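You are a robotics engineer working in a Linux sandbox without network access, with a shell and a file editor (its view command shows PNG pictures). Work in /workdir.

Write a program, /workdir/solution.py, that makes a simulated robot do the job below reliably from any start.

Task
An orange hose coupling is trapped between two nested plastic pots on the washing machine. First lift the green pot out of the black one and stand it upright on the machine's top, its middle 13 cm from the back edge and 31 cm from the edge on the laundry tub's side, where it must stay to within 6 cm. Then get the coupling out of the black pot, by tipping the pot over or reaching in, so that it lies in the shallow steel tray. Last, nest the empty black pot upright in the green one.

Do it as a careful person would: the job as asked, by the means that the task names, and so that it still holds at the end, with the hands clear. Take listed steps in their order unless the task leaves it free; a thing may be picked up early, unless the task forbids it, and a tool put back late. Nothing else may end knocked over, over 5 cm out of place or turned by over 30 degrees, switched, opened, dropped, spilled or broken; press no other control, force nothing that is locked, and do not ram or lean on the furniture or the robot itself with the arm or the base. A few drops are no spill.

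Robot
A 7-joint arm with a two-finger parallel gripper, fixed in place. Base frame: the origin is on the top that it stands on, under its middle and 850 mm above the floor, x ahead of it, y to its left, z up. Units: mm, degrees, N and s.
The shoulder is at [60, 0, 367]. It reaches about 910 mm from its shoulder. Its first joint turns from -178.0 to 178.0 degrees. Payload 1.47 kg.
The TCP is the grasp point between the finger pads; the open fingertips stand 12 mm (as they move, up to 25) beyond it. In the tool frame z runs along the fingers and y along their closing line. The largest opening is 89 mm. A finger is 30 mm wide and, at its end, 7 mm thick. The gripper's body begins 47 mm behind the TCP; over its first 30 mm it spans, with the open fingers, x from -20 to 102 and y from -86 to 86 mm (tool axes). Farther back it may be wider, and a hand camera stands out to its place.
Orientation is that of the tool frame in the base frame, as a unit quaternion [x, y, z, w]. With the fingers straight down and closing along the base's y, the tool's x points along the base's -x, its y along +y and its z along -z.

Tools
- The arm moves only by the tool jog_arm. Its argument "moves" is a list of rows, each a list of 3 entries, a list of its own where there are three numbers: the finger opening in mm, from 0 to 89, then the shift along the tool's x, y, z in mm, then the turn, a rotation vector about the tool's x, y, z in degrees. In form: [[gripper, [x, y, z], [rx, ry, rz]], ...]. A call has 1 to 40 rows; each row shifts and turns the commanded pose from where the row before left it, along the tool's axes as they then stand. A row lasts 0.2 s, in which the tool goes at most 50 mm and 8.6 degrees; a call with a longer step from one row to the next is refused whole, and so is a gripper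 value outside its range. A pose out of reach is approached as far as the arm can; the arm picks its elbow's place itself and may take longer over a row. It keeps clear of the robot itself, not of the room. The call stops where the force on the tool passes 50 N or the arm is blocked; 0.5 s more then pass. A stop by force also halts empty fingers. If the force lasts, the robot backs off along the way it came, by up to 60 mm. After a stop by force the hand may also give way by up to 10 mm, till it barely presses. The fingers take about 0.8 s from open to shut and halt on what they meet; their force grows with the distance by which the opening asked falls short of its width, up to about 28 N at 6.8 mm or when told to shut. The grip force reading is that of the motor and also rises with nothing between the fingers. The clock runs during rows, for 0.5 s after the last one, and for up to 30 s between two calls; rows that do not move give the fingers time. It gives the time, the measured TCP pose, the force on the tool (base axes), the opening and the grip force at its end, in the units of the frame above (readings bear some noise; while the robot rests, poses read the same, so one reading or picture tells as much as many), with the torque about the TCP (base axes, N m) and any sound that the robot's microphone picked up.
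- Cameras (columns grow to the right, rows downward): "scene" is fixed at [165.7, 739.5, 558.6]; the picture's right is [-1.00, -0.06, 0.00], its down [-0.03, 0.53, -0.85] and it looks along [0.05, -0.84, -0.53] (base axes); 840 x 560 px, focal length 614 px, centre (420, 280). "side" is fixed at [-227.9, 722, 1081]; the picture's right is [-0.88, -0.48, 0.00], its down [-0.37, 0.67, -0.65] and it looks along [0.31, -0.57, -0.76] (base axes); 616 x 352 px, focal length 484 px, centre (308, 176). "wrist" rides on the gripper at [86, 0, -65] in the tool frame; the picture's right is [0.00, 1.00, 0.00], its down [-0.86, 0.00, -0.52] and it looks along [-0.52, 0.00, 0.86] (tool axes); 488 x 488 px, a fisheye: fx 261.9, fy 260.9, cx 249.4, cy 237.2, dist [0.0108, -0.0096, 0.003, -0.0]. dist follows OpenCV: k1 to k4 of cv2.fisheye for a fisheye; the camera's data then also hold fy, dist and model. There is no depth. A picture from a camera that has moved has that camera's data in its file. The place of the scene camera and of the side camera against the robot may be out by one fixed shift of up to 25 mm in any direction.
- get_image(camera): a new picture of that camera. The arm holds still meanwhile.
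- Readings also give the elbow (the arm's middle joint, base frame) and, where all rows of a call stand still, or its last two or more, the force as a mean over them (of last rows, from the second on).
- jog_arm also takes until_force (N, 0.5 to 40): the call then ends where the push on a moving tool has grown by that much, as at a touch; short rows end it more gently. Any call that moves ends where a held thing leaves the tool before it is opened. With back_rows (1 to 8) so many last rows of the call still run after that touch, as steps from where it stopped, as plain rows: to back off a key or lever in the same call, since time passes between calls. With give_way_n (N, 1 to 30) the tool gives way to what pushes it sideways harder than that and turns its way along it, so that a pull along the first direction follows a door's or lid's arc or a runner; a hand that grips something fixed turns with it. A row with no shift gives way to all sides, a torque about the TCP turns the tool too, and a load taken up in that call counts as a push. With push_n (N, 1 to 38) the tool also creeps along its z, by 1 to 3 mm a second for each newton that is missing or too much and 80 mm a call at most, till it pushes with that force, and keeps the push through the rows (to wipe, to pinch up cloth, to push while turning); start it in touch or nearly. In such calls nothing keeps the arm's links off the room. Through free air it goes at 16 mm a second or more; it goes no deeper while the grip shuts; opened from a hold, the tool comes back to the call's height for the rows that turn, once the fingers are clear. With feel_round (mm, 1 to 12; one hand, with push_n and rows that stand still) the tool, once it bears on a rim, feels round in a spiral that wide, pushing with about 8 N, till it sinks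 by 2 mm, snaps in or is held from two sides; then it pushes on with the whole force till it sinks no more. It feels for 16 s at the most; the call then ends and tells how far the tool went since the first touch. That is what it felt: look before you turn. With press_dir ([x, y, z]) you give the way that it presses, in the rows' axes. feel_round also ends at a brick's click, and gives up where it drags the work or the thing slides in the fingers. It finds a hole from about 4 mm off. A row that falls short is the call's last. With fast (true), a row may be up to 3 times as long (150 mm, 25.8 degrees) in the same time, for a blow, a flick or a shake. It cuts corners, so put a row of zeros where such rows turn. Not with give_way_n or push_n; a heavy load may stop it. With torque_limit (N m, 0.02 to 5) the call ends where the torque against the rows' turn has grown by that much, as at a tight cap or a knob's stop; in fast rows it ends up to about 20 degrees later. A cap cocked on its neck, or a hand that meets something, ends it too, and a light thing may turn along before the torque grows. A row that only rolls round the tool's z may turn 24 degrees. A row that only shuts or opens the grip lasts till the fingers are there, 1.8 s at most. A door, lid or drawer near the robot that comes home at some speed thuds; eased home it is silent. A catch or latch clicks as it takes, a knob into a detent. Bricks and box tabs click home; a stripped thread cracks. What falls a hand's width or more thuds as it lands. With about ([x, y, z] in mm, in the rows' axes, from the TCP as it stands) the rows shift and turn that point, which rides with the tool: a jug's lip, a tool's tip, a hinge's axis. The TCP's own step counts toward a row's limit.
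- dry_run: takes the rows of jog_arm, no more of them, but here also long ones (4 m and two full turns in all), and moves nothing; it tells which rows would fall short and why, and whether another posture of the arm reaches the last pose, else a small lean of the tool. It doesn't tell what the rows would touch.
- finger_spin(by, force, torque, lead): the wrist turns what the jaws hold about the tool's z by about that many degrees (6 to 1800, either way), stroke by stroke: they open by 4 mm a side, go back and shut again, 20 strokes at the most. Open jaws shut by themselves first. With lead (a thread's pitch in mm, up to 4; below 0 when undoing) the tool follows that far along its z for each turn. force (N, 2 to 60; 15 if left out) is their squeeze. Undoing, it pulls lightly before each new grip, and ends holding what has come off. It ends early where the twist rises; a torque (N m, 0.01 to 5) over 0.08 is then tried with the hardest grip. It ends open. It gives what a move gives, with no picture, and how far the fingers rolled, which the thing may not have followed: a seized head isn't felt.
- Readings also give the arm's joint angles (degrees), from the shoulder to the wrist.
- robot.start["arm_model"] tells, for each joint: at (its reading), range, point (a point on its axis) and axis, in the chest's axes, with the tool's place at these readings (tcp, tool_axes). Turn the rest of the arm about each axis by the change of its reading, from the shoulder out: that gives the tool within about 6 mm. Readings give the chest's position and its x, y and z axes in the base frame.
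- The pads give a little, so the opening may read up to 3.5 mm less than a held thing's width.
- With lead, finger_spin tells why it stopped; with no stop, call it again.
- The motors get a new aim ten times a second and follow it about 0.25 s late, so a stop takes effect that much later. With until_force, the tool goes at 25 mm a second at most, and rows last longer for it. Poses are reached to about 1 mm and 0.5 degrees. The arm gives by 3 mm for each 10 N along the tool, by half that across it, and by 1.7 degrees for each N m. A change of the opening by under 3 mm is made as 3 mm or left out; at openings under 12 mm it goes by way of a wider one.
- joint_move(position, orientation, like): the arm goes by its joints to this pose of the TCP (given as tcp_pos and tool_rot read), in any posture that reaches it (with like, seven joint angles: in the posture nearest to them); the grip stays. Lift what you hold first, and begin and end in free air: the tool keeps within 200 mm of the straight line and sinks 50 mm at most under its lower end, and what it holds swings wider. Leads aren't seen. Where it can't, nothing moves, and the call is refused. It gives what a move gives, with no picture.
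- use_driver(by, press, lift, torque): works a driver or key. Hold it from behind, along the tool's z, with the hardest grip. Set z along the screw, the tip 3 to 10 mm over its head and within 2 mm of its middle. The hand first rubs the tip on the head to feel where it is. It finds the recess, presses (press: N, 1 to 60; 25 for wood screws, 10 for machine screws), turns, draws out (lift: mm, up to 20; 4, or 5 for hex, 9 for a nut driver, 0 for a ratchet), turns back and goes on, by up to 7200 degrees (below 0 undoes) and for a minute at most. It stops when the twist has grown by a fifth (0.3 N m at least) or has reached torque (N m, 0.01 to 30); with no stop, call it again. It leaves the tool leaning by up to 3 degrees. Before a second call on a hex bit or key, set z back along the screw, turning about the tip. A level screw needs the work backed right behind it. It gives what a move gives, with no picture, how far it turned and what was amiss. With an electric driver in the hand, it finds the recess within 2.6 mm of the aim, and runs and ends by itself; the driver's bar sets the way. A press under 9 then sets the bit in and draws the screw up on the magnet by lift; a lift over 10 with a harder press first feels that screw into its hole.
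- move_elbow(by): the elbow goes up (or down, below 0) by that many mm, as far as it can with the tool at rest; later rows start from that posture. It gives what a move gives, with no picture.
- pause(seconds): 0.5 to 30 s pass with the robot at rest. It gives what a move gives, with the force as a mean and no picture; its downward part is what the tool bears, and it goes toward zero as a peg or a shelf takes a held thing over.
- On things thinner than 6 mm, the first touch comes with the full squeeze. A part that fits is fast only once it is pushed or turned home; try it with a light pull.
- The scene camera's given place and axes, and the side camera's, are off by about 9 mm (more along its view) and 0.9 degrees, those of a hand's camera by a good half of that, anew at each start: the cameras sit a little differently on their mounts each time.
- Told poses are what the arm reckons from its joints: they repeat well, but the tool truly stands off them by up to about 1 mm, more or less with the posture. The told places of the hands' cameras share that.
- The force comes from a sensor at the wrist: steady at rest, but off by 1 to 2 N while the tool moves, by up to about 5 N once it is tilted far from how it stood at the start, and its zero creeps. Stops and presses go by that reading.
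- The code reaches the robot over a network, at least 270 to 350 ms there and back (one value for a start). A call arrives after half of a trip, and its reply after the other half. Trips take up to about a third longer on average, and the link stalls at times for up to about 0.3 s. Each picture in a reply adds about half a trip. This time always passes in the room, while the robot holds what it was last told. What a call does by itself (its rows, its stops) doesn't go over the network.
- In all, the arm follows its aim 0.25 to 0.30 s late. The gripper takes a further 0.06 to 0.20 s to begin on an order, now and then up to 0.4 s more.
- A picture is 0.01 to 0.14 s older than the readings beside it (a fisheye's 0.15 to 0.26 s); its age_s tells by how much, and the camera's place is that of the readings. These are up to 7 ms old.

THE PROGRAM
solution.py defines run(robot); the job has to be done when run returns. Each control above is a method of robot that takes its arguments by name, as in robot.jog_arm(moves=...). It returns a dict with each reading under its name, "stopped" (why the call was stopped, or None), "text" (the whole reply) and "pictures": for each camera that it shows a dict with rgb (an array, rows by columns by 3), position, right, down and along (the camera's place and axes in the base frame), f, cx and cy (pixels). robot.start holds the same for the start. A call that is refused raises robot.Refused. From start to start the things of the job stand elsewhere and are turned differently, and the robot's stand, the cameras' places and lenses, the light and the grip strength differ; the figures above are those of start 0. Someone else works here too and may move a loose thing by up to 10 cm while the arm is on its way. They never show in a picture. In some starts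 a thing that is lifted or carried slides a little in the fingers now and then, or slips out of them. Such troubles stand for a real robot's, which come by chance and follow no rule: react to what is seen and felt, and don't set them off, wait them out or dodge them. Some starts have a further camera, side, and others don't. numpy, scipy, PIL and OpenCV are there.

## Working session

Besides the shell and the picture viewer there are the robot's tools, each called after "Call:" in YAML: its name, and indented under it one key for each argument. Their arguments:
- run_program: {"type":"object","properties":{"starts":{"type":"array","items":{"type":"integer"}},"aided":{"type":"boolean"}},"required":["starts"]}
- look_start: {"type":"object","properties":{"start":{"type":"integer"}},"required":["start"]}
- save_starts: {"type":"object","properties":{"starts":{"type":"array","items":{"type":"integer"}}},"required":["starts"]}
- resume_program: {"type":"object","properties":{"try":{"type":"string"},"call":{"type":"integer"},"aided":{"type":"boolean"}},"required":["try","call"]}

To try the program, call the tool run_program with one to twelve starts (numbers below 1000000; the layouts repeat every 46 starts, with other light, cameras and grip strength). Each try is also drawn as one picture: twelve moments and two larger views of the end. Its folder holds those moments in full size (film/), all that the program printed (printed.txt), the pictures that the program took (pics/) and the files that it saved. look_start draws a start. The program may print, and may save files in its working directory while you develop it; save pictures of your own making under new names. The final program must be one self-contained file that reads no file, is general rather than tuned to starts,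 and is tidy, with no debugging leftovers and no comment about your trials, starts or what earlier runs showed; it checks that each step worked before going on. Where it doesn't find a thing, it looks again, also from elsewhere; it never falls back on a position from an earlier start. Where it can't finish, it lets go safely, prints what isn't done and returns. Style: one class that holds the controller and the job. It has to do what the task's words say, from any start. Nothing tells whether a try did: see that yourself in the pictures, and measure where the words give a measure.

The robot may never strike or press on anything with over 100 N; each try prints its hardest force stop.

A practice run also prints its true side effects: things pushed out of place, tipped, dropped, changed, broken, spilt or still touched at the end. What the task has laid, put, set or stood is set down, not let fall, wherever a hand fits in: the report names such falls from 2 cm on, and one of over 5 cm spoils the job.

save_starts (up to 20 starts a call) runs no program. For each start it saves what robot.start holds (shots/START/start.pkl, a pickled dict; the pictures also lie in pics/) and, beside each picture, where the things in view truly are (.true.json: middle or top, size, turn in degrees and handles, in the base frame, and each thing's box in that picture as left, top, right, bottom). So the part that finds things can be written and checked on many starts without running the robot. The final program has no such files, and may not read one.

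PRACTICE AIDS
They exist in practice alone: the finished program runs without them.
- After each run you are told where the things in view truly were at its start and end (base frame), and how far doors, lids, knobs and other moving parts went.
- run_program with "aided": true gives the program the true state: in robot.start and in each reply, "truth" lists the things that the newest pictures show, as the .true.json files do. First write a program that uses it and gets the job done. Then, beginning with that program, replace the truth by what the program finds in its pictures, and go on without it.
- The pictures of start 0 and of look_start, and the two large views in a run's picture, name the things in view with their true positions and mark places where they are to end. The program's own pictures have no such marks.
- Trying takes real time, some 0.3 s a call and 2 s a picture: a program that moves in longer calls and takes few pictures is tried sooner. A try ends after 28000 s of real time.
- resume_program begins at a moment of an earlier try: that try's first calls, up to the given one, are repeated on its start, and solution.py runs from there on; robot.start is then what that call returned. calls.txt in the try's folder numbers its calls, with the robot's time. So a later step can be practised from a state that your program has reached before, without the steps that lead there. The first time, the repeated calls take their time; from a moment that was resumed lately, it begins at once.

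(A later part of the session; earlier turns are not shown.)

View /workdir/pics/ends2.png

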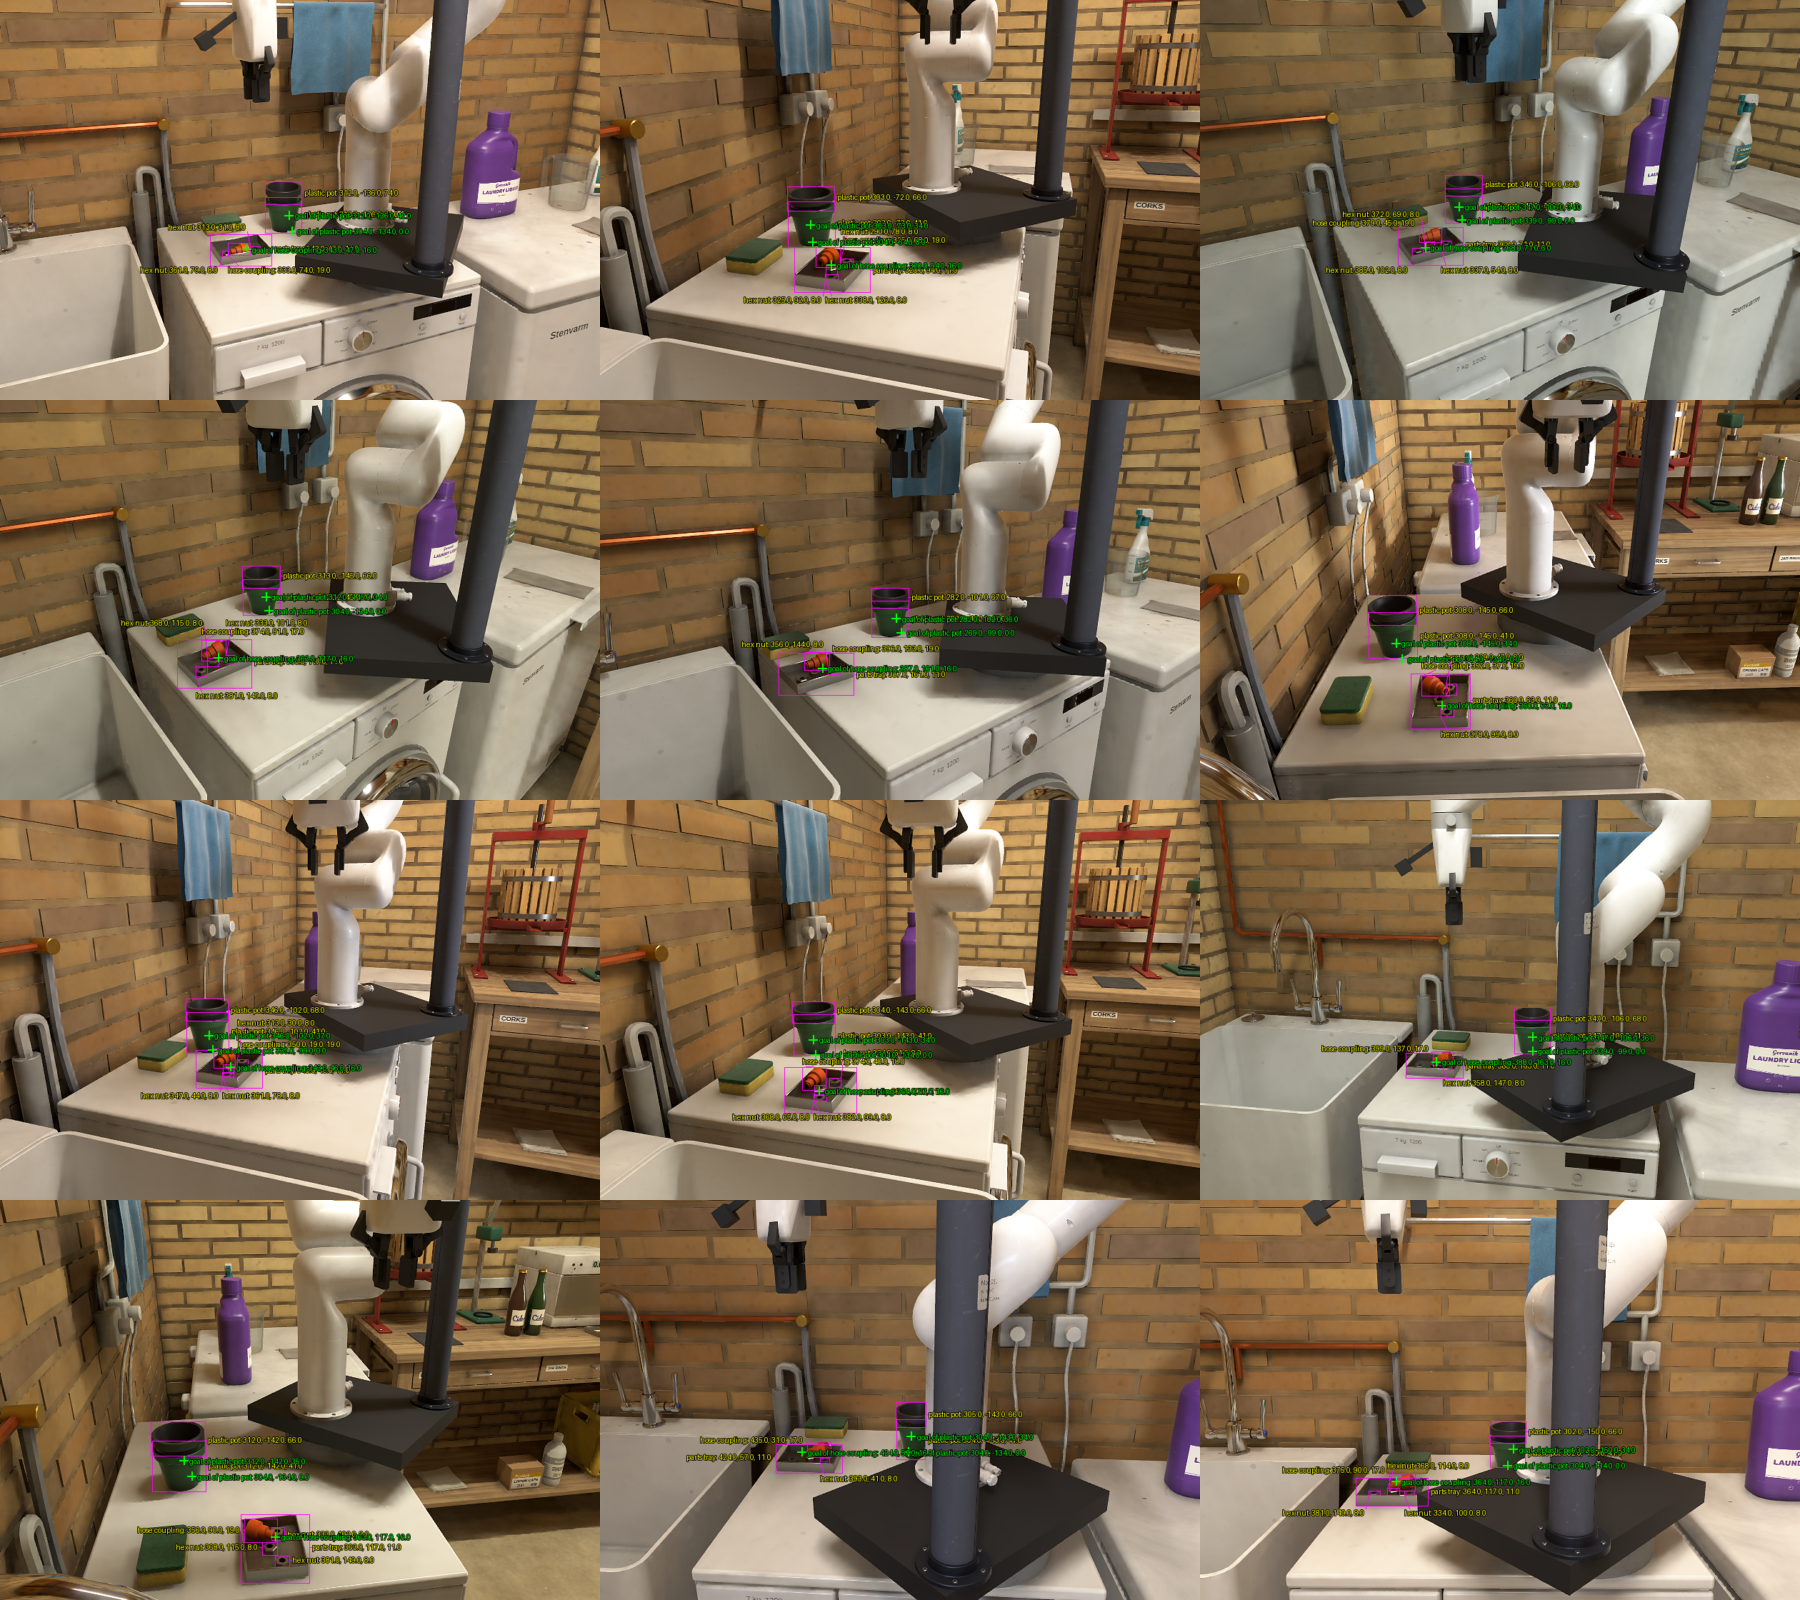

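View /workdir/pics/ma.png

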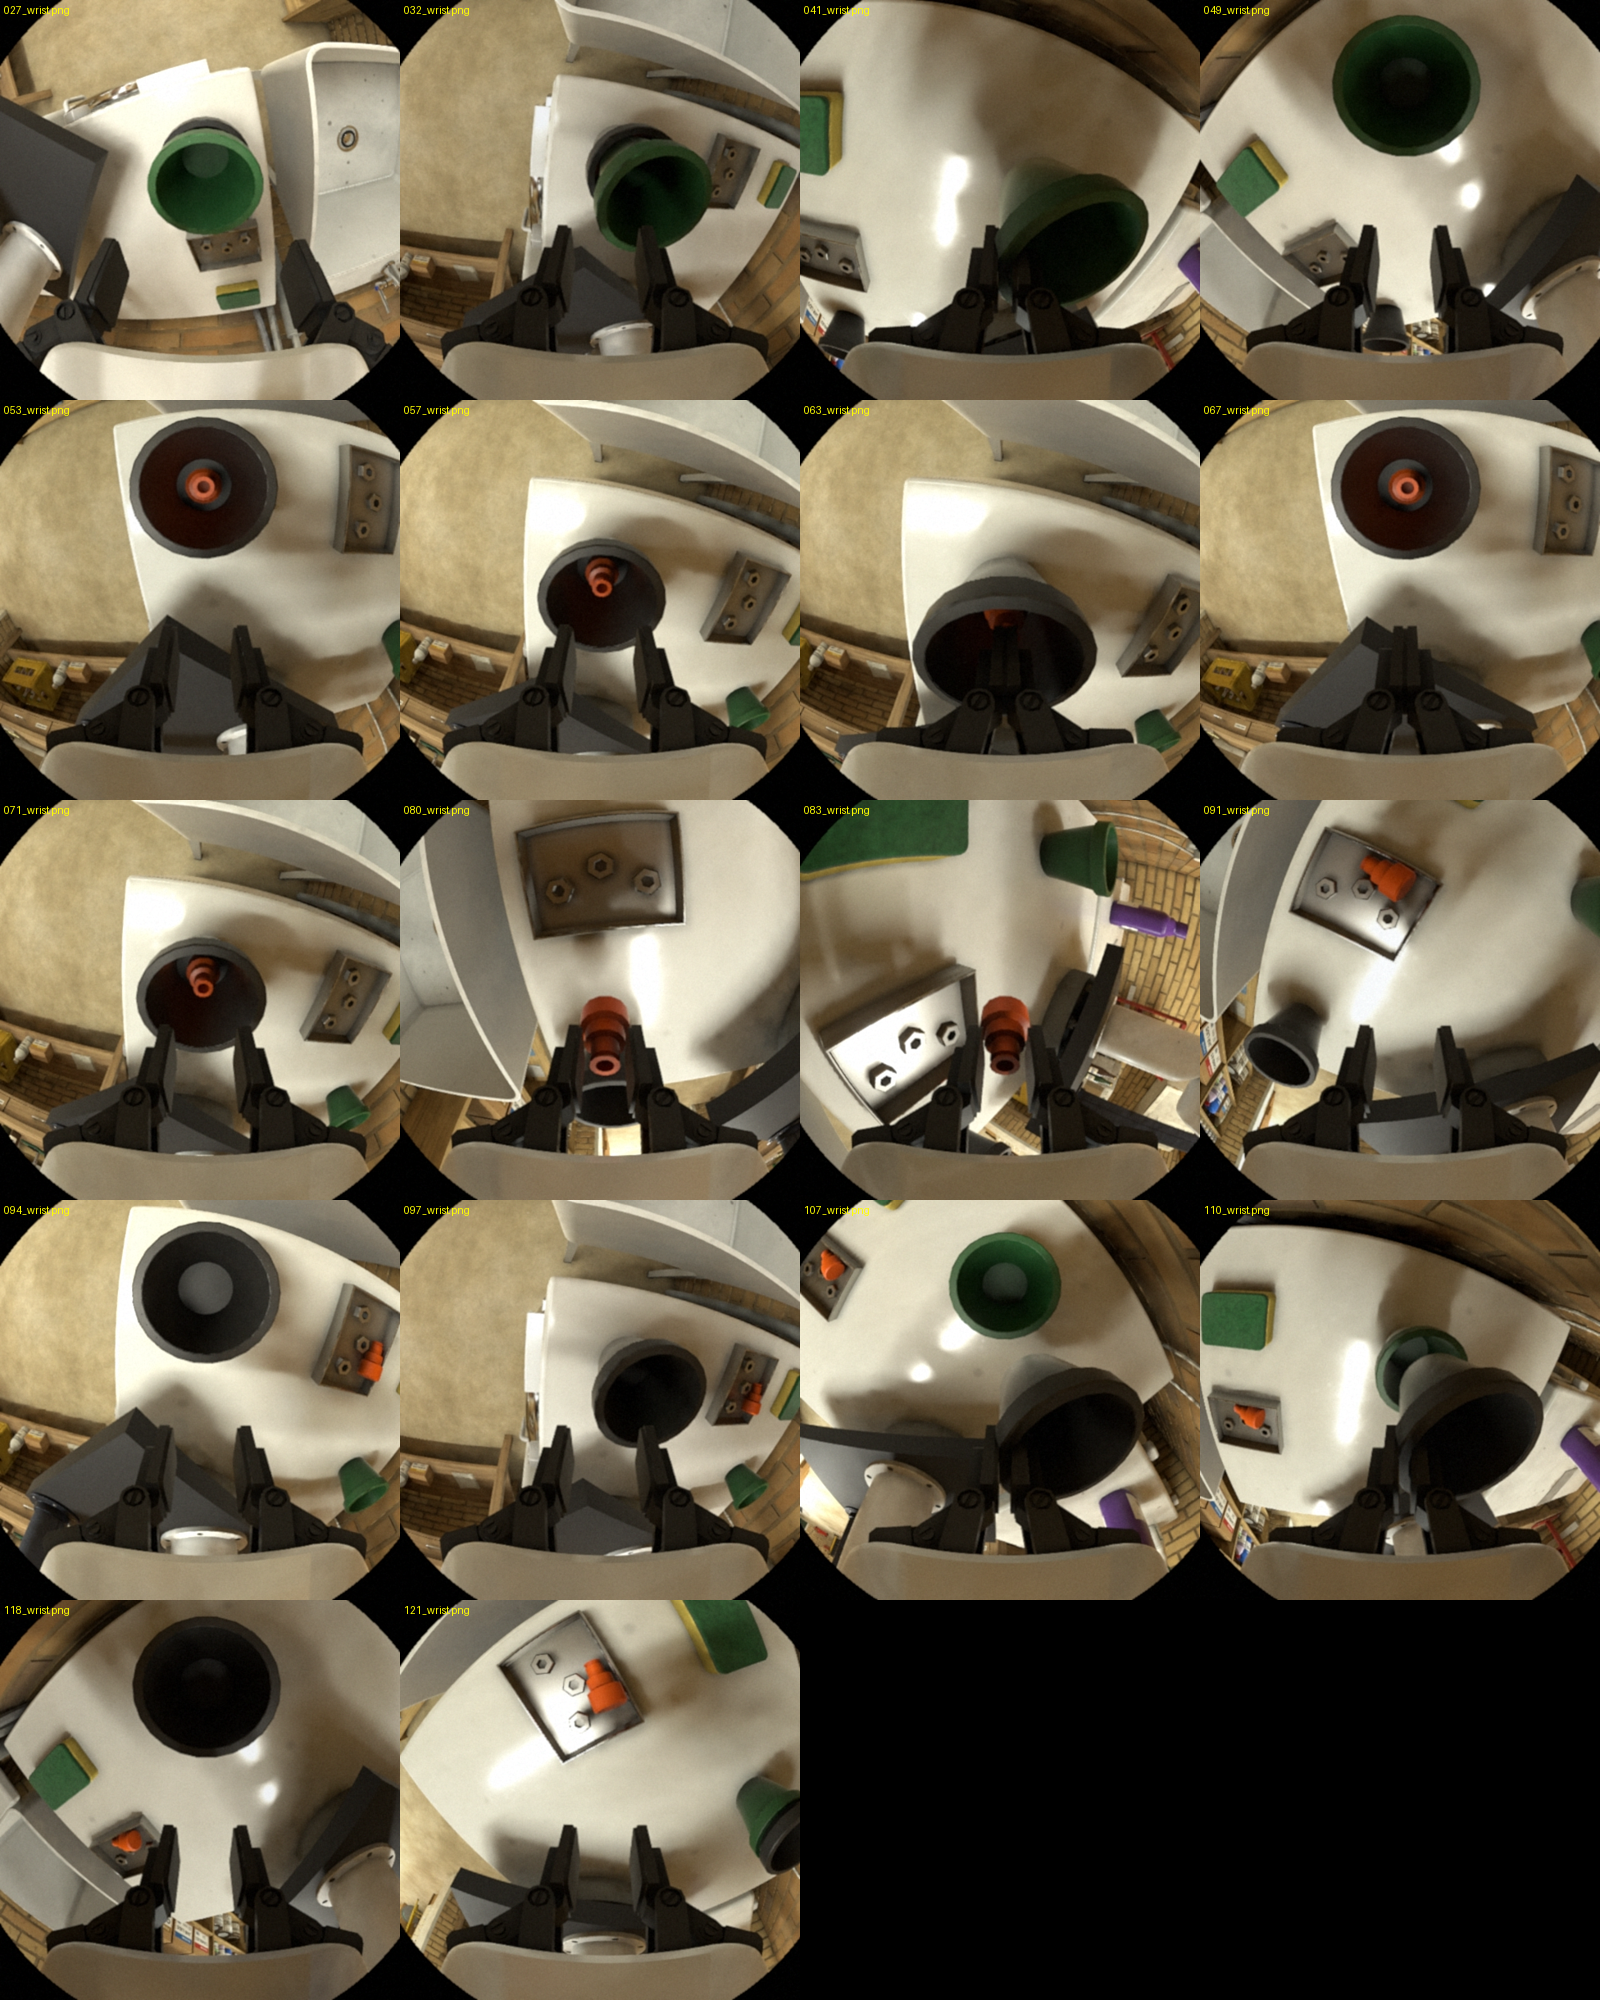

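```bash
cd /workdir && md5sum solution.py runs/02[567]_start*/solution.py | awk '{print $1}' | sort | uniq -c; grep -nE "open\(|pickle|truth|imwrite|\.save\(|debug|TODO|print\(" solution.py; grep -nE "^(import|from|class) " solution.py; sed -n 1,60p solution.py
```

```text
     28 01f96459aacb4e69c76173f94ca6fda3
604:                print(f"Stopped: {trouble}. Not done: " + "; ".join(name for name, _ in steps[done:]) + ".")
606:        print("Done: the coupling lies in the tray and the black pot is nested in the green one.")
6:from itertools import islice, product, takewhile
7:from types import SimpleNamespace as Record
9:import cv2
10:import numpy as np
11:from scipy.ndimage import maximum_filter1d
12:from scipy.optimize import least_squares
13:from scipy.spatial.transform import Rotation
580:class PotJob:
"""Stand the green pot aside, lay the hose coupling in the tray, nest the black pot in the green one.

Lengths are in mm and angles in degrees, in the robot's base frame unless said otherwise.
A pose is a pair: the TCP's place and a matrix whose columns are the tool's axes.
"""
from itertools import islice, product, takewhile
from types import SimpleNamespace as Record

import cv2
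import numpy as np
from scipy.ndimage import maximum_filter1d
from scipy.optimize import least_squares
from scipy.spatial.transform import Rotation

UP = np.array([0.0, 0.0, 1.0])
FLAT = np.array([1.0, 1.0, 0.0])
SHOULDER = np.array([60.0, 0.0, 0.0])
WRIST_BEHIND = 250.0
AROUND = np.arange(0.0, 360.0, 3.0)

# The top's own x points away from the laundry tub and its y to the wall.
TOP_SIZE = np.array([600.0, 550.0])
GOAL_FROM_TUB_SIDE, GOAL_FROM_BACK = 310.0, 130.0

POT_HEIGHT, RIM_OUT, RIM_IN, POT_FOOT, POT_FLOOR = 81.5, 46.4, 39.5, 28.0, 6.0
POT_TAPER, POT_LYING = 11.0, 80.0  # its wall against its axis; its axis against the vertical when it lies
PINCH_RADIUS, PINCH_DEPTH = 41.5, {"green": 28.0, "black": 21.0}
NESTED_RIM, STACKED_RIM = 106.5, 133.5
TRAY_SIZE, TRAY_HEIGHT, TRAY_FLOOR = np.array([120.0, 90.0]), 22.0, 3.0
NUT_RADIUS, NUT_TOP = 11.5, 13.0
SPONGE_TOP = 32.0
COUPLING = np.array([(15.7, 0.5), (15.7, 17.0), (11.7, 30.0), (7.6, 46.0)])  # radius, height
COUPLING_MIDDLE = 20.0
NECK_TAPER = 0.6  # width lost for each mm toward the tip
COUPLING_LYING = 106.0  # its axis against the vertical when it lies on its side


# ---------------------------------------------------------------- geometry

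def unit(heading):
    angle = np.radians(heading)
    return np.stack([np.cos(angle), np.sin(angle), np.zeros_like(angle)], -1)


def heading_of(vector):
    return np.degrees(np.arctan2(vector[1], vector[0]))


def bearing(point):
    return heading_of(point - SHOULDER)


def wrap(angle):
    return (angle + 180) % 360 - 180


def apart(a, b):
    return np.linalg.norm((a - b)[..., :2], axis=-1)
```

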